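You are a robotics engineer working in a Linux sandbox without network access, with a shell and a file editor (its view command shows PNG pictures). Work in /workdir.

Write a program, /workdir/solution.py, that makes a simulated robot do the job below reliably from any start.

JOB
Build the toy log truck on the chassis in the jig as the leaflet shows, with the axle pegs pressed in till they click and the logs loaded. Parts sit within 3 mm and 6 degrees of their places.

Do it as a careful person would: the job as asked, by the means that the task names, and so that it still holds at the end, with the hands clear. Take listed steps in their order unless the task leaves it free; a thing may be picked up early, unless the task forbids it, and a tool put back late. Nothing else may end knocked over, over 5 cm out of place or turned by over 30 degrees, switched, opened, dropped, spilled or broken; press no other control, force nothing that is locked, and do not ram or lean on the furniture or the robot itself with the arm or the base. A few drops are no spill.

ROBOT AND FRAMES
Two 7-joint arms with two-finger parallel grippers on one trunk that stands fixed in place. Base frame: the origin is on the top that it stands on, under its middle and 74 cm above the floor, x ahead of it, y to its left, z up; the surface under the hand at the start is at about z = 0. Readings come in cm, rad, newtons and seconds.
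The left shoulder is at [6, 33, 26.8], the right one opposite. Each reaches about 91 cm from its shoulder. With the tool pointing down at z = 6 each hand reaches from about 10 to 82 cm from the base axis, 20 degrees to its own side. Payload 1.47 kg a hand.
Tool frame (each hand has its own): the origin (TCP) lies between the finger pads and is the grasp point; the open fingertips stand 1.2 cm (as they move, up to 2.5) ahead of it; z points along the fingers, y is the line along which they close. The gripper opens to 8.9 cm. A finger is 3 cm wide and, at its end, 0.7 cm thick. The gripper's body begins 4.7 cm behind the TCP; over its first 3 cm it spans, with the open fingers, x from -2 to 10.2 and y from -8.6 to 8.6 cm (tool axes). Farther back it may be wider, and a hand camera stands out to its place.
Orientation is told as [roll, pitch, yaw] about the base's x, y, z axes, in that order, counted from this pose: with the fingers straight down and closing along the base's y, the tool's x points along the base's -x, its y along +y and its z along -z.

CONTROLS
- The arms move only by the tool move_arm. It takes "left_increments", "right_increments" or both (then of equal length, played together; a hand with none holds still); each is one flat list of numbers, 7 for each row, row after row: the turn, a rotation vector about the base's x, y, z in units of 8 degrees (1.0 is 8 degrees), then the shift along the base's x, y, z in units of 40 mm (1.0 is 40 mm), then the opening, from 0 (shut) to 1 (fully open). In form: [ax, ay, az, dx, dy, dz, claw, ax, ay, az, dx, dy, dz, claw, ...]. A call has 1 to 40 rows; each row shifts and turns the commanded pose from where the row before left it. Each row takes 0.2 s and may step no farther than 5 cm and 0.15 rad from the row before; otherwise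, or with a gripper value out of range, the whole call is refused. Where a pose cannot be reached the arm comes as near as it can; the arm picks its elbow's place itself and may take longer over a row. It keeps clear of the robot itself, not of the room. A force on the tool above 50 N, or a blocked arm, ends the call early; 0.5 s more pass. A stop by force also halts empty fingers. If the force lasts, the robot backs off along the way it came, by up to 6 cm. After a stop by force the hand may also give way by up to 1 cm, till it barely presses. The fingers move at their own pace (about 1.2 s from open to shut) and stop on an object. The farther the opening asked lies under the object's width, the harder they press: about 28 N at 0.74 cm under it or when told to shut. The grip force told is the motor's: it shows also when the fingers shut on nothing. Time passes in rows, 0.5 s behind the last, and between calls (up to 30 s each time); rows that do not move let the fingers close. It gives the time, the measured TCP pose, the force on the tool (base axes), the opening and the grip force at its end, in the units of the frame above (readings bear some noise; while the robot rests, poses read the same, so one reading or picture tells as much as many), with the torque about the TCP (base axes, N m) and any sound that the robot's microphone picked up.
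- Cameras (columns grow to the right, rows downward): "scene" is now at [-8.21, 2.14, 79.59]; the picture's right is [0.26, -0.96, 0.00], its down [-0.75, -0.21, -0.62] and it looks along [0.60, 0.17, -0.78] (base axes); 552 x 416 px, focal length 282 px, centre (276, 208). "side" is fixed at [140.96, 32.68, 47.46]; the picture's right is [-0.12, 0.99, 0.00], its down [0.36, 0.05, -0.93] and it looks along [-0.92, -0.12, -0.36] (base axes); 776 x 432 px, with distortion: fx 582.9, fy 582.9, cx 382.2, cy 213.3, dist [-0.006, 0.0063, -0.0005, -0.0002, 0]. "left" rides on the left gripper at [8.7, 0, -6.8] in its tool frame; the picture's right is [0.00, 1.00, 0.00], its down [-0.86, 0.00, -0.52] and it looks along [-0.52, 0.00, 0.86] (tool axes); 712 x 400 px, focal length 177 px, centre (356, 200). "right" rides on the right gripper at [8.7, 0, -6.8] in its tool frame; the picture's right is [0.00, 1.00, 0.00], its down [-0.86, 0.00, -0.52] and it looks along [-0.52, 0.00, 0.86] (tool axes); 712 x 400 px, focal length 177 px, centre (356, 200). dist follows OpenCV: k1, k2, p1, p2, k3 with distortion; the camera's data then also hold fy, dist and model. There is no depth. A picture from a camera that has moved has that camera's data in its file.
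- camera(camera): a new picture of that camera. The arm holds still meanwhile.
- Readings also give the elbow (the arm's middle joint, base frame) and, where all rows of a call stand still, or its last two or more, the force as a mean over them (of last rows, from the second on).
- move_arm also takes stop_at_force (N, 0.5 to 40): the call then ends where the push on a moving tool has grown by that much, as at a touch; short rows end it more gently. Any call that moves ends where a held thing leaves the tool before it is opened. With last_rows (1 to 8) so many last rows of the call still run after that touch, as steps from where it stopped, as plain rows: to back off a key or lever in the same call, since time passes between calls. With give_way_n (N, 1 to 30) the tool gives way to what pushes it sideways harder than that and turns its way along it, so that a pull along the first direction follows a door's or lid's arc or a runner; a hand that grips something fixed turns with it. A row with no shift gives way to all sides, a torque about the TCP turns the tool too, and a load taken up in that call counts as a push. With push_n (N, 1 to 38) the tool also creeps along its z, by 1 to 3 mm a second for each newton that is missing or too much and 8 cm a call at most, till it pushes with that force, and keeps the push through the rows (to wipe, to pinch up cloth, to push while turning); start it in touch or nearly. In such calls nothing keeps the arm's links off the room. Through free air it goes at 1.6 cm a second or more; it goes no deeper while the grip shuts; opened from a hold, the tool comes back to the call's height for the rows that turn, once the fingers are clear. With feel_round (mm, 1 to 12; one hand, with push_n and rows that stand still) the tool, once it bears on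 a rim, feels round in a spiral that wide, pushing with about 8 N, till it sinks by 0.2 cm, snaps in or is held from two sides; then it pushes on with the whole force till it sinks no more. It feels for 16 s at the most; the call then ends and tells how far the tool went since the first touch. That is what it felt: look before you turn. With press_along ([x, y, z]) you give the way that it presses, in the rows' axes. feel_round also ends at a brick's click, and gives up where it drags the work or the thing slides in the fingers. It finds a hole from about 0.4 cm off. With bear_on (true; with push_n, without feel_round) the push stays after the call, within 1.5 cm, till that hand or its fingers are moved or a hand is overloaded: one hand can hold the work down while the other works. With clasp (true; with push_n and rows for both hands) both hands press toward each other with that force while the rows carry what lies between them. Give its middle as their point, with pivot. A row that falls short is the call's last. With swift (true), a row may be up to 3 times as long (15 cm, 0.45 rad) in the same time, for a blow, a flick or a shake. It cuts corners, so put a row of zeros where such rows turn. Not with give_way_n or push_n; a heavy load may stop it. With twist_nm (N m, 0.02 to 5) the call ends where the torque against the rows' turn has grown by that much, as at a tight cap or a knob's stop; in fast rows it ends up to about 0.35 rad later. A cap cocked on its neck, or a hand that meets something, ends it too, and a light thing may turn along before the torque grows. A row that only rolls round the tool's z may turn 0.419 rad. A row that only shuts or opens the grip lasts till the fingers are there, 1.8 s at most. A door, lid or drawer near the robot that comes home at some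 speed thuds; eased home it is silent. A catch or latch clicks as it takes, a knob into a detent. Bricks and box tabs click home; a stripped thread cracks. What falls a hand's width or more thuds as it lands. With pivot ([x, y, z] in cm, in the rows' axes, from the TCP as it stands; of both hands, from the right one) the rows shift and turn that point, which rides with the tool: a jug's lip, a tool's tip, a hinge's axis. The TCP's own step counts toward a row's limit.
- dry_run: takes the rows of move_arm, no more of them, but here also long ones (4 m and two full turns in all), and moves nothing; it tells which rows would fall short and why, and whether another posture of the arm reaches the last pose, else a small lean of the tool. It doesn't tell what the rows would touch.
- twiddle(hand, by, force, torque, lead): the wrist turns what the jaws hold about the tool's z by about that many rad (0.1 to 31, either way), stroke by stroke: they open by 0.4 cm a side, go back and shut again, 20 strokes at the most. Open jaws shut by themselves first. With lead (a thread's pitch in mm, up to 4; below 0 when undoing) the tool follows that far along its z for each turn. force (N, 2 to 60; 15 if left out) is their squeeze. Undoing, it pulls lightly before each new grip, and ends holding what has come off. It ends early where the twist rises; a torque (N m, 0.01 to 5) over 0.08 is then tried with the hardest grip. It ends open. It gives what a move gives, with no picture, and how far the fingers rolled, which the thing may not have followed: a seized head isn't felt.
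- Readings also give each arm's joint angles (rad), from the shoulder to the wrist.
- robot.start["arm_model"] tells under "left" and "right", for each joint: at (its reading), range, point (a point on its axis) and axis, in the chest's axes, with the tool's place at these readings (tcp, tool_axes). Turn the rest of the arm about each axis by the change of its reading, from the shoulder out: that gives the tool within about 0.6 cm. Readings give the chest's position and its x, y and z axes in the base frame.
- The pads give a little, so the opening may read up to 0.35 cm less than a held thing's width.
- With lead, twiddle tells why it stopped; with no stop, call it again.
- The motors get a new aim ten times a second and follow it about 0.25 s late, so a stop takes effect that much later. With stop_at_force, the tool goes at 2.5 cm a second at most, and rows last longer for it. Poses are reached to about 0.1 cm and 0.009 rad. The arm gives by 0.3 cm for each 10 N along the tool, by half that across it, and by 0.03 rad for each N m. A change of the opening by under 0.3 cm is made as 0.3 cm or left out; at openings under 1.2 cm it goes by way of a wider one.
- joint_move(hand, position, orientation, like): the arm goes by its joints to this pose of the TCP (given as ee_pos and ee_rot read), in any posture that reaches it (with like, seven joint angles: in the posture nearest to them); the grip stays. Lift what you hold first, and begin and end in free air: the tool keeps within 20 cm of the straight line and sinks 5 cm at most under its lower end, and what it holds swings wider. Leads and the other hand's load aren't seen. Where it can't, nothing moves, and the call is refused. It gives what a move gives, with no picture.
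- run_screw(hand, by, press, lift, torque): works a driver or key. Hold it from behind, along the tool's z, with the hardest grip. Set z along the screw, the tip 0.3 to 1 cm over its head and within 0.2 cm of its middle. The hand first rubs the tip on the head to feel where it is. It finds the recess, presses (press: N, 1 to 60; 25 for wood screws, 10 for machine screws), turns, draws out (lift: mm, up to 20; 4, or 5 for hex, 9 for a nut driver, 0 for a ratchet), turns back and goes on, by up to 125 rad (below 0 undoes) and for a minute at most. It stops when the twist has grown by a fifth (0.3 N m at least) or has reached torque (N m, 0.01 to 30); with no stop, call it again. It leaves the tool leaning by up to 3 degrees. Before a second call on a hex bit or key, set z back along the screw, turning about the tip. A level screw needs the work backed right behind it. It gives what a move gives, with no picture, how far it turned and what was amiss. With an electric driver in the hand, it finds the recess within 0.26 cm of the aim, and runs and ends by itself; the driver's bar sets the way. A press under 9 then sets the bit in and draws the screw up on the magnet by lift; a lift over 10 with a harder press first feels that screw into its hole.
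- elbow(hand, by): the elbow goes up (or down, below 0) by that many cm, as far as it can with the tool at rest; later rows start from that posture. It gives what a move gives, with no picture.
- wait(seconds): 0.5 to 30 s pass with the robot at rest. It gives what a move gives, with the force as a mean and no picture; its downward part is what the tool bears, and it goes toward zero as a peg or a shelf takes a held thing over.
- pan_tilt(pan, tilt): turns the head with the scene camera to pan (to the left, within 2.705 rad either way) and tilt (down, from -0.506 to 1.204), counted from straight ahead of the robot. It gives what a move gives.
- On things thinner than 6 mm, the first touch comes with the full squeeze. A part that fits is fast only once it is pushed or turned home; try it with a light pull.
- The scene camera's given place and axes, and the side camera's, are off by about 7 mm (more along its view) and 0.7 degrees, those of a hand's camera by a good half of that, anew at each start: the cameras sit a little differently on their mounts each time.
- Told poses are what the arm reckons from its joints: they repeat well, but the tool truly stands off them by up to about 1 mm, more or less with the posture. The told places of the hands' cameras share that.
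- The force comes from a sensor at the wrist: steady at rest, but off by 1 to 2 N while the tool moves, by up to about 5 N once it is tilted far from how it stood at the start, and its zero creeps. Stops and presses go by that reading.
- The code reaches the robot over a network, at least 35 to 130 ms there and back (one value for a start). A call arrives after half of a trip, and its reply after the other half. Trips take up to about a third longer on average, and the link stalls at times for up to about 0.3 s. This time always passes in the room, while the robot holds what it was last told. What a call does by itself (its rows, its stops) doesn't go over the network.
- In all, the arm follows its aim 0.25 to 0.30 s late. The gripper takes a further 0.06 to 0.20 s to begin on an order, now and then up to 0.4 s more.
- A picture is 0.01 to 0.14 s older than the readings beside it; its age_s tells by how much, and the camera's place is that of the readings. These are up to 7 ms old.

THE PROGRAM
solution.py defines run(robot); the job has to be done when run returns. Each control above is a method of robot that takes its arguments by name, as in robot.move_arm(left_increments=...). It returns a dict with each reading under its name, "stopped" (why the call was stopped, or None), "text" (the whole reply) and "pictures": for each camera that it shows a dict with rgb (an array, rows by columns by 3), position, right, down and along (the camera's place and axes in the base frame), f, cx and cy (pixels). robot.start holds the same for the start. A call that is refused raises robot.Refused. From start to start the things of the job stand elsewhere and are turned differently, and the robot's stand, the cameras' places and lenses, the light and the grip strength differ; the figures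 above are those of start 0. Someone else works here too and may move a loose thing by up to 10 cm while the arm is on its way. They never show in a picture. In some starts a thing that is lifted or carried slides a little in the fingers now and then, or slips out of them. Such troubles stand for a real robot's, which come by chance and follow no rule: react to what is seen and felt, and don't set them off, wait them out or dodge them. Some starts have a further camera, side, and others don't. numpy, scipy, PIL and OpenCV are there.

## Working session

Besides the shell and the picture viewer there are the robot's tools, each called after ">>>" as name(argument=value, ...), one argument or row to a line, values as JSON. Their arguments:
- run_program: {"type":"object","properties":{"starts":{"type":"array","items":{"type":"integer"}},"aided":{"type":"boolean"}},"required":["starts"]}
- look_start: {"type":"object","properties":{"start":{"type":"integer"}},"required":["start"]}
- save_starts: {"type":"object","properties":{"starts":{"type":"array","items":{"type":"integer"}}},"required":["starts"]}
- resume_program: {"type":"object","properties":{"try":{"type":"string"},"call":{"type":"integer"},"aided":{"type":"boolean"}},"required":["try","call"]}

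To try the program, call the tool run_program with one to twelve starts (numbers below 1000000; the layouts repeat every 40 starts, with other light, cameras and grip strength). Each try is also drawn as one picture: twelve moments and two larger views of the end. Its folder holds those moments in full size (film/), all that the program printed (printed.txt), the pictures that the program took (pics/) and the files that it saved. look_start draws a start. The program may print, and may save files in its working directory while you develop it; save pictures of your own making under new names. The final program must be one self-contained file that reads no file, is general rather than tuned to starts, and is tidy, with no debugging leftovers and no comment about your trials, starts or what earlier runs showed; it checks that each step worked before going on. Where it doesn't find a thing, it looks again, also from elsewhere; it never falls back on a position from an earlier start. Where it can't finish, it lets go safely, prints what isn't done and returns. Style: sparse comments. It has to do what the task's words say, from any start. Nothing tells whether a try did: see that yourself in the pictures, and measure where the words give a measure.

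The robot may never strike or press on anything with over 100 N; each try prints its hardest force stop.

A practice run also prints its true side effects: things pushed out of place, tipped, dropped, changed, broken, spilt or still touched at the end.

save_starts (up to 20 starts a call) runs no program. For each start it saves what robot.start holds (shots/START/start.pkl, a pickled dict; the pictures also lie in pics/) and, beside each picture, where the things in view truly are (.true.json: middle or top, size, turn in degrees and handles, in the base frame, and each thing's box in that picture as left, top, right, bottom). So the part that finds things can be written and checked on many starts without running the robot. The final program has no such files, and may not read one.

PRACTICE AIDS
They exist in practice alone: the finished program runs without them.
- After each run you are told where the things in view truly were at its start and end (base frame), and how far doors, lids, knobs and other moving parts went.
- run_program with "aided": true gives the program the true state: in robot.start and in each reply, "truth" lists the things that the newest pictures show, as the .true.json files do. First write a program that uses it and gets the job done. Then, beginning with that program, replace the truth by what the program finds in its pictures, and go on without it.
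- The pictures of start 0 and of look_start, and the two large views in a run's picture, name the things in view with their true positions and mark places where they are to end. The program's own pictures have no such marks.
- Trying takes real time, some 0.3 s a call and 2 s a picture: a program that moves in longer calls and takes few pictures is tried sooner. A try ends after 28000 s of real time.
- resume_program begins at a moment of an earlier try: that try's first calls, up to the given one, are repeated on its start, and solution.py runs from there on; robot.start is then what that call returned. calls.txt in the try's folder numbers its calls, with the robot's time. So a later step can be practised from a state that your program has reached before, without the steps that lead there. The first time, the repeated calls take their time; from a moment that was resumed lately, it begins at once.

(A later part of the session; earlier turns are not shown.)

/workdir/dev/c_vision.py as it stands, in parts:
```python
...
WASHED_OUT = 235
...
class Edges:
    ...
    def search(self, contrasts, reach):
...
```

```bash
cd /workdir && grep -vE "creep" runs/022_start90464/notes.txt | sed 's/  */ /g; s/ jig \[.*//' | awk '/TAKE log/{f=1} f' | grep -vE "stock .*(wheel|peg|stake|cab) " | cut -c1-175 | head -90; grep -E "SETBACK|SLID| stand " runs/022_start90464/notes.txt runs/022_start64/notes.txt runs/022_start144/notes.txt | sed 's/  */ /g; s/ jig \[.*//'| cut -c6-150
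```

```text
[441 647s] TAKE log [ 7.52 28.4 2.5 ] px 0.00 depth 0.90 head -0 lean 0 roll -0 st 0.30 bend 0.44 tw -30 cost 4.3 w 2.18 room 1.6
[444 653s] pick <-0.11 0.01 -0.03 t90 y90> log [0.15 0.06 0.06] [ 0. -0.1 -0. ] 1.00
[447 659s] STOP stopped in row 6 (left hand): the held thing left the tool; the commanded pose is now the measured one
[447 659s] SETBACK the log slipped out of the fingers 0.00
[448 664s] TEXT move_arm heard: thud, thud
[459 684s] OVERVIEW [0.88 0.91 0.96 0.86 0.83]
[459 684s] stock <0.03 0.07 -0.01 t90 y90> log [-0.03 0.04 0.03] [0. 0. 0.1] 0.89
[459 684s] stock <0.07 0.06 0.02 t90 y90> log [-0.05 0.06 0.01] [-0. 0. 0.] 0.84
[474 708s] found 0.00
[482 720s] found 0.00
[490 742s] found 0.00
[497 755s] found 0.00
[505 768s] found 0.00
[522 799s] found <-42.17 60.60 -2.73 t90 y90> log [ 35.21 -35.1 5.22] [ 29.1 -11.6 75.1] 0.33
[530 812s] found <-44.19 31.16 -3.23 t90 y90> log [37.23 -5.66 5.74] [-23.6 17.4 37.9] 0.29
[537 821s] found 0.00
[552 844s] found 0.00
[559 854s] found 0.00
[574 880s] found 0.00
[582 890s] found <-32.91 41.83 -2.74 t90 y90> log [ 25.97 -16.33 5.24] [ -7.7 42.3 150.7] 0.13
[590 902s] found <-28.85 27.91 -2.67 t90 y90> log [21.9 -2.4 5.17] [-14.6 -21.9 -43. ] 0.06
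[605 931s] found 0.00
[613 942s] found 0.00
[620 951s] found 0.00
[658 1018s] found <-30.09 -9.75 -3.65 t90 y90> log [23.16 40.77 6.16] [ -3.3 1.4 -14.9] 0.04
[670 1036s] found <7.37 -37.56 -1.96 t90 y90> log [-14.29 68.56 4.48] [-51.9 -22.3 94.2] 0.06
[670 1036s] TAKE log [-6.95 25.4 2.5 ] px 1.20 depth 0.90 head 0 lean -30 roll 0 st 0.31 bend 0.95 tw -24 cost 7.8 w 2.18 room 1.6
[673 1046s] pick <-0.07 0.07 -0.06 t90 y90> log [0.07 0.04 0.08] [ 0. -0.1 0.1] 0.99
[676 1052s] STOP stopped in row 4 (left hand): the held thing left the tool; the commanded pose is now the measured one
[676 1052s] SETBACK the log slipped out of the fingers 0.00
[694 1090s] OVERVIEW [0.9 0.89 0.96 0.86 0.83]
[694 1090s] stock <0.08 0.08 0.01 t90 y90> log [-0.05 0.04 0.01] [-0. 0. 0.3] 0.82
[708 1115s] found <0.07 0.11 -0.07 t90 y90> log [-7.02 25.54 2.59] [-0.1 90.2 0. ] 0.97
[725 1141s] found 0.00
[733 1153s] found 0.00
[740 1177s] found 0.00
[748 1191s] found 0.00
[755 1202s] found 0.00
[771 1232s] found <-46.00 29.88 -2.73 t90 y90> log [39.04 -4.23 5.24] [-10.6 29.3 -25.5] 0.29
[777 1242s] found <-32.17 50.13 -2.76 t90 y90> log [ 25.21 -24.48 5.27] [149.3 -45.4 -6.9] 0.18
[784 1252s] found <-30.88 54.10 -2.96 t90 y90> log [ 23.95 -28.45 5.47] [ -5. -6.8 -174.5] 0.03
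[798 1276s] found 0.00
[805 1286s] found 0.00
[813 1299s] found 0.00
[829 1328s] found 0.00
[836 1337s] found <-32.75 42.70 -2.20 t90 y90> log [ 25.8 -17.05 4.71] [ 53.6 -0.5 -128.1] 0.03
[844 1347s] found 0.00
[858 1373s] found 0.00
[866 1385s] found 0.00
[872 1394s] found 0.00
[898 1444s] found <6.91 -37.71 -1.30 t90 y90> log [-13.84 68.72 3.82] [-57.7 -13.7 88.4] 0.05
[906 1457s] found <-31.42 -10.63 -2.85 t90 y90> log [24.49 41.65 5.37] [-17.1 -12.1 -7.2] 0.03
[906 1457s] TAKE log [-7.02 25.54 2.59] px 0.95 depth 0.90 head 0 lean -30 roll 0 st 0.31 bend 0.96 tw -23 cost 8.3 w 2.18 room 1.6
[909 1465s] pick <-0.01 0.08 -0.07 t90 y90> log [ 0.08 0.02 -0. ] [ 0. -0.3 -0. ] 0.97
[913 1472s] TEXT move_arm heard: thud
[913 1472s] STOP stopped in row 9 (left hand): the held thing left the tool; the commanded pose is now the measured one
[913 1472s] SETBACK the log slipped out of the fingers 0.00
[929 1503s] OVERVIEW [0.91 0.9 0.95 0.85 0.83]
[929 1503s] stock <0.08 0.05 0.04 t90 y90> log [-0.05 0.07 -0.01] [ 0. -0.1 0.1] 0.78
[944 1527s] found <0.05 0.10 -0.08 t90 y-94> log [-7.3 20.47 2.58] [-37.3 85.2 -43.8] 0.96
[959 1551s] found <-1.12 0.21 -0.08 t90 y-94> log [-6.14 20.34 2.59] [ 6.8 89.2 -0.1] 0.44
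[967 1564s] found 0.00
[975 1587s] found 0.00
[982 1600s] found 0.00
[990 1613s] found 0.00
[1007 1644s] found <-43.19 58.03 -2.57 t90 y-94> log [ 35.92 -37.47 5.07] [172.2 15.8 -46.3] 0.44
[1014 1654s] found <-44.72 25.53 -3.25 t90 y-94> log [37.45 -4.97 5.74] [ -0.5 18.2 -12.1] 0.33
[1021 1666s] found <-32.28 49.64 -3.21 t90 y-94> log [ 25.02 -29.08 5.7 ] [ -1.4 -13.6 -90.6] 0.05
[1036 1687s] found 0.00
[1043 1697s] found 0.00
[1059 1723s] found <-29.32 25.19 -3.04 t90 y-94> log [22.06 -4.62 5.53] [ -8.2 -8.4 -58. ] 0.00
[1067 1734s] found <-31.53 36.24 -2.94 t90 y-94> log [ 24.28 -15.69 5.43] [ -8. 22. 155.4] 0.01
[1075 1743s] found <-34.89 41.26 -2.68 t90 y-94> log [ 27.63 -20.72 5.18] [122.7 102.6 -34.6] 0.02
[1088 1769s] found 0.00
[1095 1783s] found 0.00
[1102 1795s] found 0.00
[1118 1824s] found <1.32 85.75 0.83 t90 y-94> log [ -8.58 -65.21 1.67] [33.5 87.3 76.5] 0.12
[1141 1867s] found <4.99 -38.56 -1.71 t90 y90> log [-11.91 69.57 4.23] [-62.5 -13.3 82.5] 0.07
[1152 1883s] found <-31.43 -7.58 -3.00 t90 y90> log [24.52 38.6 5.51] [-19.4 12. 175.2] 0.03
[1152 1883s] TAKE log [-7.3 20.47 2.58] px -0.95 depth 0.45 head -4 lean -0 roll 0 st 0.25 bend 0.49 tw -62 cost 11.7 w 2.18 room 1.6
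[1157 1894s] pick <0.02 0.08 -0.06 t90 y-94> log [ 0.02 0.02 -0.02] [-0. -0.1 -0. ] 0.99
[1162 1903s] held <-0.03 0.06 -0.17 t90 y-90> log [-0. 0. 0.02] [ 0. -0.2 0.1] 0.89
[1164 1907s] insert log [0.05 0.13 0.04] [ 0.1 -0.1 0.2] 0.04 F [ 0.5 1.2 -0.2] w 2.18
[1168 1910s] done <0.03 0.05 -0.06 t90 y-90> log [0. 0.12 0.02] [ 0. -0.2 -0.1] 0.73
[1168 1910s] TAKE log [-6.95 30.9 2.5 ] px 1.20 depth 0.90 head 0 lean -30 roll 0 st 0.26 bend 1.01 tw -17 cost 11.8 w 2.18 room 1.6
[1171 1915s] pick <-0.05 0.09 -0.05 t90 y90> log [0.07 0.03 0.08] [ 0. -0. 0.] 1.00
[1175 1921s] STOP stopped in row 7 (left hand): the held thing left the tool; the commanded pose is now the measured one
[1175 1921s] SETBACK the log slipped out of the fingers 0.00
[1193 1958s] OVERVIEW [0.91 0.9 0.85 0.82 0.82]
[1193 1958s] stock <0.00 0.07 -0.07 t90 y-90> log [0.03 0.09 0.03] [-0. 0.2 -0. ] 0.83
022_start90464/notes.txt:[1 4s] stand [35.66 4.4 23.08] [ 2.81 11.82 -4.49] 0.93
022_start90464/notes.txt:[4 12s] stand [35.83 4.26 24.3 ] [ 3.3 11.44 -5.15] 0.97
022_start90464/notes.txt:[99 178s] SETBACK the wheel slipped out of the fingers 0.00
022_start90464/notes.txt:[355 508s] SETBACK the stake slipped out of the fingers 0.00
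022_start90464/notes.txt:[447 659s] SETBACK the log slipped out of the fingers 0.00
022_start90464/notes.txt:[676 1052s] SETBACK the log slipped out of the fingers 0.00
022_start90464/notes.txt:[913 1472s] SETBACK the log slipped out of the fingers 0.00
022_start90464/notes.txt:[1175 1921s] SETBACK the log slipped out of the fingers 0.00
022_start90464/notes.txt:[1263 2099s] SETBACK the fingers met something at the log 0.00
022_start90464/notes.txt:[1286 2155s] SETBACK the fingers met something at the log 0.00
022_start90464/notes.txt:[1308 2212s] SETBACK the fingers met something at the log 0.00
022_start90464/notes.txt:[1330 2269s] SETBACK the fingers met something at the log 0.00
022_start90464/notes.txt:[1350 2322s] SETBACK the fingers met something at the log 0.00
022_start90464/notes.txt:[1364 2365s] stand [32.95 6.13 20.75] [-2.97 18.57 18.93] 0.98
022_start64/notes.txt:[1 4s] stand [36.17 3.76 24.73] [ 3.28 11.2 -5.43] 0.97
022_start64/notes.txt:[4 12s] stand [36.42 4.09 24.39] [ 3.46 10.78 -5.32] 0.97
022_start64/notes.txt:[394 564s] SETBACK the log slipped out of the fingers 0.00
022_start64/notes.txt:[478 759s] stand [33.28 6.25 20.9 ] [-2.1 18.04 15.23] 0.98
022_start144/notes.txt:[1 3s] stand [37.9 3.49 24.18] [ 3.06 11.25 -4.06] 0.98
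022_start144/notes.txt:[4 11s] stand [35.78 4.26 24.04] [ 2.99 11.37 -4.47] 0.93
022_start144/notes.txt:[384 513s] SLID <-0.10 0.06 -0.00 t90 y90> log [ 0.03 0.07 -0.2 ] [-0. -7.3 -1.9] 0.71
022_start144/notes.txt:[459 658s] stand [32.84 5.53 20.47] [-2.83 18.46 16.3 ] 0.98
```

View /workdir/runs/022_start90464/film.png

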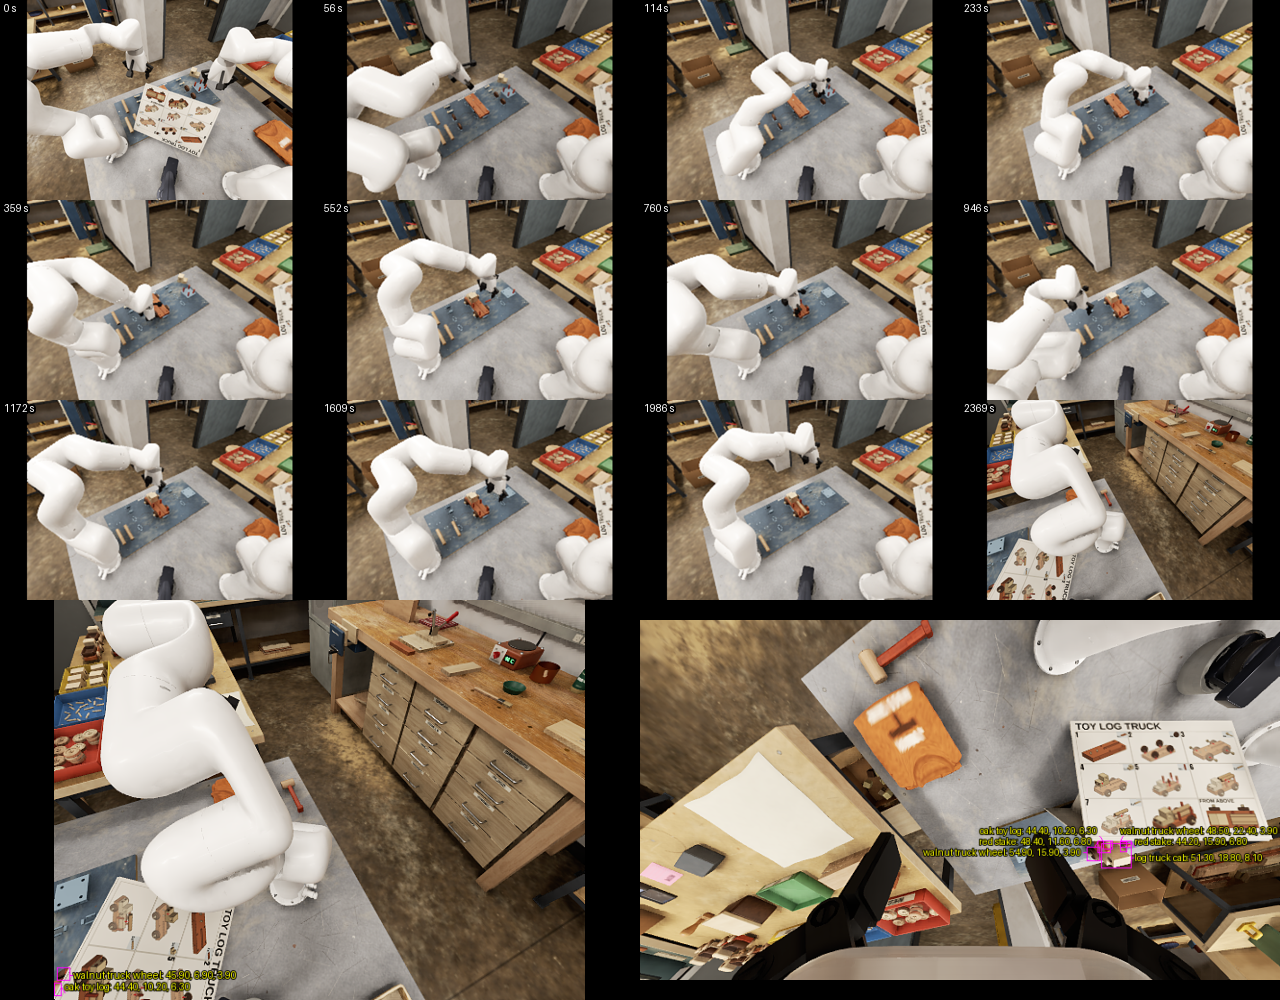

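```bash
cd /workdir; python3 - <<'E'
import glob,re,os
for d in sorted(glob.glob('runs/0[012][0-9]_start*')):
    if not os.path.exists(d+'/notes.txt'): continue
    s='';
    for l in open(d+'/notes.txt'):
        m=re.search(r'TAKE (\w)',l)
        if m: s+=' '+m[1]
        if 'slipped out' in l: s+='!'
        if 'SLID' in l and s[-1:]!='~': s+='~'
    if '!' in s or '~' in s: print(os.path.basename(d).ljust(16),s.replace(' ',''))
E
```

```text
008_start43      w!wwwww
008_start44      cwwwwppppcss~ss~slll
008_start46      wwwwppppcs~
008_start47      wwwwpp~pp
008_start51      cw~wwwppppcsss~s~slll
008_start61      wwwwppppccss~s~ss~s~ss
008_start68      wwwwppppcs~ss~s~sssss
009_start43      wwww~ppppcsssslll
009_start61      wwwwppppcc~ssssll!
009_start80      wwwwpcpppcsssslll~
010_start125     wwwwppppc~sssslll
010_start136     ww!wwwwppppcsssslll!l
010_start142     wwwwppppcccc~sssslll
010_start146     wwwwppppc~sssslll
011_start62      cc~
014_start1       wwwwwppp!pp!pcss!ssss!slll
014_start12      ww!wwwp!ppp!pppcsss!sccssslll
014_start19      www!wcwwppppc!csss!ssl!lll!
014_start26      wwwwpp!pp
014_start33      wwww!cwwwwppp!pp!
014_start37      wwww!wppppc!css!ssslll!l
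014_start7       www!wwp!ppp!pppcs!ssssslll
014_start9       www!wwww!wwwwp!ppppc!csssslll
015_start0       www!ww!wpcppp!
015_start14      w!ww!wcwcwwppppc!csssslll!l
015_start19      www!wcwppppcsss!ssll!ll!l
015_start20      wwww!wppppc!csss!sssll!ll
015_start26      wwwwpp!pppp!pc!c~sss!
015_start3       www!wwwppp!ppcssss!ssssll!ll
015_start33      wwwwwpp!pp!p
015_start36      cwww!wccwwpp!ppp!pcssssl!lll
016_start190     ww!wwwppppccs!sssslll
016_start191     wwwwpcpppc~sssslll
016_start198     wwwcwppppcs!ss!sssl!lll
019_start130     wwwwcpppp~csssslll
021_start90290   w~wwwwc!pppcpcsss~slll
022_start144     wwwwppppcssssl~ll
022_start64      wwwwppppcssssll!ll
022_start90464   wwww!wppppcsss!sssl!l!l!ll!lllll
```

```bash
cd /workdir && export OMP_NUM_THREADS=1 OPENBLAS_NUM_THREADS=1; python3 tmp/calls.py 022_start90464 445 449 674 677 911 914 1158 1161 1173 1176 | sed 's/  */ /g' | cut -c1-200;  grep -vE "creep" runs/022_start90464/notes.txt | sed 's/  */ /g; s/ jig \[.*//' | awk '/^\[1193/{f=1} f' | grep -vE "stock .*(wheel|peg|stake|cab) " | cut -c1-175 | head -24
```

```text
445 move 2 [ 7.43 28.5 4.05] z [ 0. 0. -1.] F [-0.1 -0.1 0.3] M [-0.01 0.01 0. ] w 3.78 0.2 ask [3.78] 
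446 move 1 [ 7.42 28.52 4.05] z [ 0. 0. -1.] F [-0.3 0.3 0.5] M [-0.04 -0.02 -0.01] w 2.18 27.9 ask [1.28] 
447 move 23 [ 6.92 27.34 15.12] z [ 0.01 0.01 -1. ] F [0.1 0.1 0.1] M [-0.03 0.06 0. ] w 1.31 0.0 ask [1.28] stopped in row 6 (left hand): 
448 move 18 [ 1.88 3.96 26.96] z [-0. -0.42 -0.91] F [-0.6 0. -0.1] M [-0.02 -0.05 0.03] w 8.83 0.0 ask [8.88] thud, thud
449 camera
674 move 2 [-7.31 25.41 4.32] z [-0.5 -0. -0.87] F [0.4 0.4 0. ] M [-0.04 0.05 0.03] w 3.81 0.0 ask [3.78] 
675 move 1 [-7.33 25.46 4.32] z [-0.5 -0.01 -0.87] F [0.1 0.5 0.1] M [-0.02 0.01 0.03] w 2.21 27.8 ask [1.28] 
676 move 40 [-7.33 25.41 11.39] z [-0.5 -0.01 -0.87] F [ 1. -0.1 -0.5] M [ 0.03 0.16 -0.02] w 1.25 0.0 ask [1.28] stopped in row 4 (left hand): 
677 move 3 [-7.37 25.43 14.4 ] z [-0.5 -0.01 -0.87] F [ 1.1 0.3 -0.4] M [-0.01 0.18 0.01] w 1.25 0.1 ask [1.28] 
911 move 1 [-7.09 25.58 4.31] z [-0.5 -0.01 -0.87] F [ 0.6 0.6 -0.1] M [-0.06 0.07 0.05] w 3.78 0.0 ask [3.78] 
912 move 1 [-7.08 25.59 4.32] z [-0.5 -0.01 -0.87] F [0.6 0.6 0.5] M [-0.02 0.06 0.04] w 2.21 23.8 ask [1.28] 
913 move 40 [-6.8 21.56 14.23] z [-0.38 -0. -0.93] F [ 0.8 0.7 -0.3] M [-0.1 0.13 0.05] w 1.25 0.1 ask [1.28] stopped in row 9 (left hand): thud
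914 move 3 [-6.66 22.01 17.16] z [-0.38 -0. -0.93] F [ 0.6 0.6 -0.1] M [-0.08 0.11 0.04] w 1.25 0.1 ask [1.28] 
1158 move 2 [-6.41 20.41 4.56] z [-0. -0. -1.] F [0.1 0.8 0.4] M [-0.11 0.04 0.03] w 3.78 0.1 ask [3.78] 
1159 move 1 [-6.41 20.41 4.56] z [-0. -0. -1.] F [0.4 0.9 0.5] M [-0.12 0.05 0.04] w 2.18 23.0 ask [1.28] 
1160 move 17 [-3.95 -1.11 13.89] z [ 0. -0. -1.] F [0.5 1.2 0. ] M [-0.18 0.08 0.02] w 2.18 22.6 ask [1.28] 
1161 move 2 [-4.03 -1.19 12.38] z [-0. -0. -1.] F [0.4 1.3 0.3] M [-0.18 0.04 0.02] w 2.18 22.6 ask [1.28] 
1173 move 1 [-7.25 31.02 4.41] z [-0.5 -0. -0.87] F [1.1 0.8 0.5] M [-0.1 0.1 0.07] w 3.78 0.0 ask [3.78] 
1174 move 1 [-7.28 30.98 4.41] z [-0.5 -0. -0.87] F [1.1 1.4 0.1] M [-0.11 0.11 0.09] w 2.18 22.4 ask [1.28] 
1175 move 40 [-7.07 28.69 14.9 ] z [-0.44 -0.02 -0.9 ] F [0.8 0.4 0. ] M [-0.06 0.13 0.05] w 1.28 0.0 ask [1.28] stopped in row 7 (left hand): 
1176 move 4 [-7.05 29. 17.89] z [-0.44 -0.02 -0.9 ] F [0.8 0.6 0.1] M [-0.05 0.12 0.06] w 1.28 0.0 ask [1.28] 
[1193 1958s] OVERVIEW [0.91 0.9 0.85 0.82 0.82]
[1193 1958s] stock <0.00 0.07 -0.07 t90 y-90> log [0.03 0.09 0.03] [-0. 0.2 -0. ] 0.83
[1215 2004s] found <-38.09 11.81 2.15 t90 y-90> log [ 33.11 -12.91 4.1 ] [-122.3 41.3 32.2] 0.32
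[1230 2029s] found 0.00
[1237 2040s] found 0.00
[1245 2054s] found 0.00
[1259 2081s] found <0.09 0.17 -0.02 t90 y93> log [-11.89 30.94 2.55] [-113.9 -28.6 115.4] 0.87
[1259 2081s] TAKE log [-11.89 30.94 2.55] px -1.65 depth -0.75 head 3 lean -30 roll -0 st 0.22 bend 1.05 tw -21 cost 29.9 w 2.18 room 1.6
[1262 2096s] pick <-0.00 0.11 -0.08 t90 y93> log [0.09 0.07 0.06] [ 0. -0.2 -0.3] 1.00
[1263 2099s] TEXT move_arm left hand out of reach, approached as far as the arm can: row 2 (row 2: the arm would meet the robot's body; short by 0.5 cm and 0.0 rad)
[1263 2099s] SETBACK the fingers met something at the log 0.00
[1282 2136s] OVERVIEW [0.9 0.9 0.94 0.85 0.81]
[1282 2136s] stock <0.01 0.08 -0.06 t90 y-90> log [0.02 0.09 0.02] [ 0. 0. -0.1] 0.87
[1282 2136s] stock <0.11 0.14 -0.04 t90 y93> log [-0.03 0.03 0.02] [-0. 0.3 -0.1] 0.89
[1282 2136s] TAKE log [-11.89 30.94 2.55] px -1.65 depth -0.75 head 3 lean -30 roll -0 st 0.22 bend 1.05 tw -21 cost 30.5 w 2.18 room 1.6
[1285 2153s] pick <-0.02 0.13 -0.10 t90 y93> log [0.1 0.05 0.08] [ 0. -0.3 -0.2] 1.00
[1286 2155s] TEXT move_arm left hand out of reach, approached as far as the arm can: row 2 (row 2: the arm would meet the robot's body; short by 1.0 cm and 0.0 rad)
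[1286 2155s] SETBACK the fingers met something at the log 0.00
[1304 2192s] OVERVIEW [0.89 0.9 0.93 0.85 0.81]
[1304 2192s] stock <0.02 0.07 -0.08 t90 y-90> log [0.01 0.09 0.05] [-0. -0.3 0. ] 0.82
[1304 2192s] stock <0.11 0.10 -0.02 t90 y93> log [-0.03 0.07 -0. ] [-0. 0.5 -0. ] 0.83
[1304 2192s] TAKE log [-11.89 30.94 2.55] px 0.95 depth 0.45 head 3 lean -30 roll -0 st 0.22 bend 1.07 tw -21 cost 32.5 w 2.18 room 1.6
[1307 2210s] pick <-0.02 0.15 -0.09 t90 y93> log [0.1 0.03 0.07] [ 0. -0.1 -0.2] 1.00
[1308 2212s] TEXT move_arm left hand out of reach, approached as far as the arm can: row 2 (row 2: the arm would meet the robot's body; short by 0.4 cm and 0.0 rad)
```

```bash
cd /workdir
cat tmp/fake.py; sed -n 30,60p tmp/blind.py; cat dev/z_drop.py | tail -22
```

```text
"""kinematic stand-in robot: python3 tmp/fake.py LAYOUT"""
import sys,os,pickle
sys.path.insert(0,'/workdir/tmp');import truth
import importlib.util
spec=importlib.util.spec_from_file_location('sol','/workdir/solution.py');S=importlib.util.module_from_spec(spec);spec.loader.exec_module(S)
globals().update({k:v for k,v in vars(S).items() if not k.startswith('__')})
NOM=pose((8.64,0,-6.86),Rotation.from_matrix(np.array([[0,-.8557,-.5174],[1,0,0],[0,-.5174,.8557]])).as_matrix())
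def cab_pose(i):
    t=[t for t in truth.things(i) if 'cab' in t['name']][0]
    d=np.array(t['centre'])-truth.origin(i)-4*truth.U;out=truth.U if d@truth.U-14.5>-(d@truth.V)-35 else -truth.V
    R=about(np.cross(Z,out),t['tilt'])@about(Z,t['yaw']-90)
    return pose(np.array(t['centre'])-2.9*R[:,2],R),t
class Fake:
    class Refused(Exception): pass
    def __init__(s,i,hook=None):
        s.start=pickle.load(open(f'/workdir/shots/{i}/start.pkl','rb'));s.hook=hook;s.heard=None;s.n=0
        s.J=pose(truth.origin(i)+4*truth.U,about(Z,45));s.t=0
        s.T={h:pose(s.start[h+'_ee_pos'],Rotation.from_euler('xyz',s.start[h+'_ee_rot']).as_matrix()@DOWN) for h in('left','right')}
        s.w={'left':8.87,'right':8.87};s.held=None;s.f=0
        s.parts=[[k,s.J@T] for k in HOLDERS for T in HOLDERS[k]]+[['cab',cab_pose(i)[0]]]
        s.M=pose((.3,.14,-.5),rot([.006,0,.006]));s.start['truth']=truth.things(i)
    def reply(s,stop=None):
        r={'stopped':stop,'text':'','t':s.t,'heard':s.heard};s.heard=None
        for h,T in s.T.items():
            r.update({h+'_ee_pos':T[:3,3].round(2).tolist(),h+'_ee_rot':Rotation.from_matrix(T[:3,:3]@DOWN).as_euler('xyz').round(3).tolist(),h+'_force':[0,0,0],h+'_joint angles':[0,0,0,1,0,1,0],h+'_width':s.w[h],h+'_grasp_force':28 if s.held else 0})
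        return r
    def wait(s,seconds): s.t+=seconds;return s.reply()
    def dry_run(s,**k): return {'text':'fake'}
    def pan_tilt(s,**k): return s.reply()
    def joint_move(s,hand,position,orientation,like=None):
        s.T[hand]=pose(position,Rotation.from_euler('xyz',orientation).as_matrix()@DOWN);s.t+=4;return s.reply()
    def move_arm(s,left_increments=None,right_increments=None,stop_at_force=None):
        h='left' if left_increments else 'right';rows=np.reshape(left_increments or right_increments,(-1,7));s.t+=.65
        assert len(rows)<=40
        for r in rows:
            assert norm(r[3:6])*4<=5 and norm(r[:3])*np.radians(8)<=.15 and 0<=r[6]<=1,r
            s.t+=max(.2,norm(r[3:6])*4/2.5 if stop_at_force else 0)
            s.T[h]=T=nudged(s.T[h],np.r_[r[3:6]*4,r[:3]*np.radians(8)]);w=r[6]*8.88
            if h!='left': continue
            if abs(w-s.w[h])>.3 and not r[:6].any(): s.t+=1
            if s.held and w>s.w[h]:
                p=s.held[0];s.held=None;L=inv(s.J)@p[1];low=apply(L,part_points(p[0]))[:,2].min()
                if low<1.4: L=shifted(L,(1.4-low)*Z)
                for kind,g in STEPS:
                    if kind==p[0]!='peg' and near(kind,L,g,1.9 if kind=='log' else .5,4) and abs(L[1,3]-g[1,3])<.3: L=shifted(L,(g-L)[:3,3]*(0 if kind=='log' else 1,1,1))
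                p[1]=s.J@L
            if not s.held and w<s.w[h]:
                for p in s.parts:
                    for pt,cl,wd,_ in PINCHES[p[0]]:
                        q=apply(inv(T)@p[1],pt)
                        if p[0]=='wheel' and cl[2]: q=apply(inv(T)@p[1],(0,0,0))-1.7*Z
                        if p[0]!='cab' and abs(abs(p[1][:3,2]@T[:3,1])-cl[2])>.4: continue
                        if not s.held and w<wd<s.w[h]+.01 and abs(q[0])<1.5 and abs(q[1])<1.6 and -1<q[2]<finger_reach(wd) and (p[0]!='cab' or abs((p[1][:3,:3]@cl)@T[:3,1])>.8):
                            if p[0]=='cab':
                                c=p[1][:3,:3]@cl;P=pose(apply(p[1],pt));p[1]=P@pose(turn=turn_onto(c*np.sign(c@T[:3,1]),T[:3,1]))@inv(P)@p[1]
                            s.held=(p,inv(T)@p[1]);s.w[h]=wd
            if s.held: s.held[0][1]=T@s.held[1]
            else: s.w[h]=w
            if not s.held and s.w[h]<.1:
                for p in s.parts:
                    for kind,g in STEPS[4:8]:
                        g=s.J@g;q=apply(inv(g),T[:3,3]);o=standing_out(p[1],g)
                        if p[0]=='peg' and o<3 and T[2,3]<6 and abs(np.hypot(q[0],q[1])-1.1)<.5 and 0<q[2]-2.4<o+.2:
                            p[1]=shifted(g,max(q[2]-2.6,-.1)*g[:3,2])
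                            if q[2]-2.6<-.05<o: s.heard='snap'
            if s.hook:
                stop=s.hook(s)
                if stop: return s.reply(stop)
        return s.reply()
    def camera(s,camera):
        E=s.T[camera]@NOM;pic=dict(position=E[:3,3],right=E[:3,0],down=E[:3,1],along=E[:3,2],f=176.6,cx=356,cy=200,rgb=np.zeros((400,712,3),'u1'))
        v=View(pic);v.eye=v.eye@s.M;px=np.stack(np.meshgrid(np.arange(712.),np.arange(400.)),-1).reshape(-1,2)
        sol=placed(JIG,s.J)+placed(gripper(s.w[camera]),s.T[camera])+[x for k,T in s.parts for x in placed(SHAPES[k],T)]
        v.eye=inv(s.J)@v.eye;d,p,n=cast(placed(sol,inv(s.J)),v.eye[:3,3],v.rays(px))
        pic['rgb']=cv2.GaussianBlur(looks(p,n).reshape(400,712,3),None,.7).astype('u1')
        return {'pictures':{camera:pic},'stopped':None,'text':''}
if __name__=='__main__':
    d='/tmp/fake/'+sys.argv[1];os.makedirs(d,exist_ok=True);os.chdir(d);S.run(Fake(int(sys.argv[1])))
        if tag.startswith('SETBACK'): s.out.append(tag)
for i in map(int,sys.argv[1:]):
    hits={}
    def hook(f):
        T=inv(f.J)@f.T['left']
        if T[2,3]>22 or not job.surveyed: return
        st,bd,tw=job.arm.strain(T)
        if st>.99 or abs(tw)>2.9 or st<.215 or bd<-.05: hits.setdefault(f'strain{job.missing()[0]}',f'{st:.2f},{bd:.2f},{tw:.1f},{T[:3,3].round()}')
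        if f.w['left']<.1: return
        others=[p for p in f.parts if not(f.held and p is f.held[0]) and norm(p[1][:3,3]-f.T['left'][:3,3])>(8 if p[0]=='cab' and job.missing()[:1]==[8] else 5)]
        room=Room(JIG+[x for k,P in others for x in placed(SHAPES[k],inv(f.J)@P)])
        if room.spare([(p,-.05) for p,_ in hand_points(round(f.w['left'],1))],[T],0)<0: hits.setdefault(f'hit{(job.missing()+[16])[0]}',f'{T[:3,3].round(1)},{f.w["left"]:.1f}')
    f=Fake(i,hook);job=Blind(f);t=time.time()
    with contextlib.redirect_stdout(io.StringIO()): job.build();job.finish()
    print(i,job.missing(),f'{f.t:.0f}s',*job.out,*[k+':'+v for k,v in hits.items()],flush=True)
            if s.armed and s.load:
                s.armed=False;rows=np.array(rows);k=s.rng.integers(1,max(2,len(rows)-2));rows[k:,6]=min(1,(s.width+1.2)/FULL_WIDTH);rows=rows[:k+3];r.say('DROP',s.load.kind,k)
                ok=play(rows,**o);s.arm.aim=s.arm.told;return ok
            return play(rows,**o)
        s.armed=False;s.arm.play=play2
    def prepare(s,part,*a):
        if part.astray and part.kind!='cab' and not getattr(part,'shoved',0):
            part.shoved=1
            if s.rng.random()<.5: s.shove(part);raise Setback('forced shove')
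        return super().prepare(part,*a)
    def put(s,*a):
        step=s.missing()[0];s.armed=step in s.drops;s.drops.discard(step);super().put(*a)
def run(robot):
    r=Logger(robot); t0=time.time()
    try:
        job=Drops(r)
        job.build()
        job.finish()
        r.say('END',job.missing(),job.jig[:3,3].round(2).tolist(),np.degrees(rotvec(job.jig)))
    except Exception: r.say(traceback.format_exc());print(traceback.format_exc()[-200:])
    finally:
        import resource;r.say('real',round(time.time()-t0),'MB',resource.getrusage(0).ru_maxrss//1000)
```

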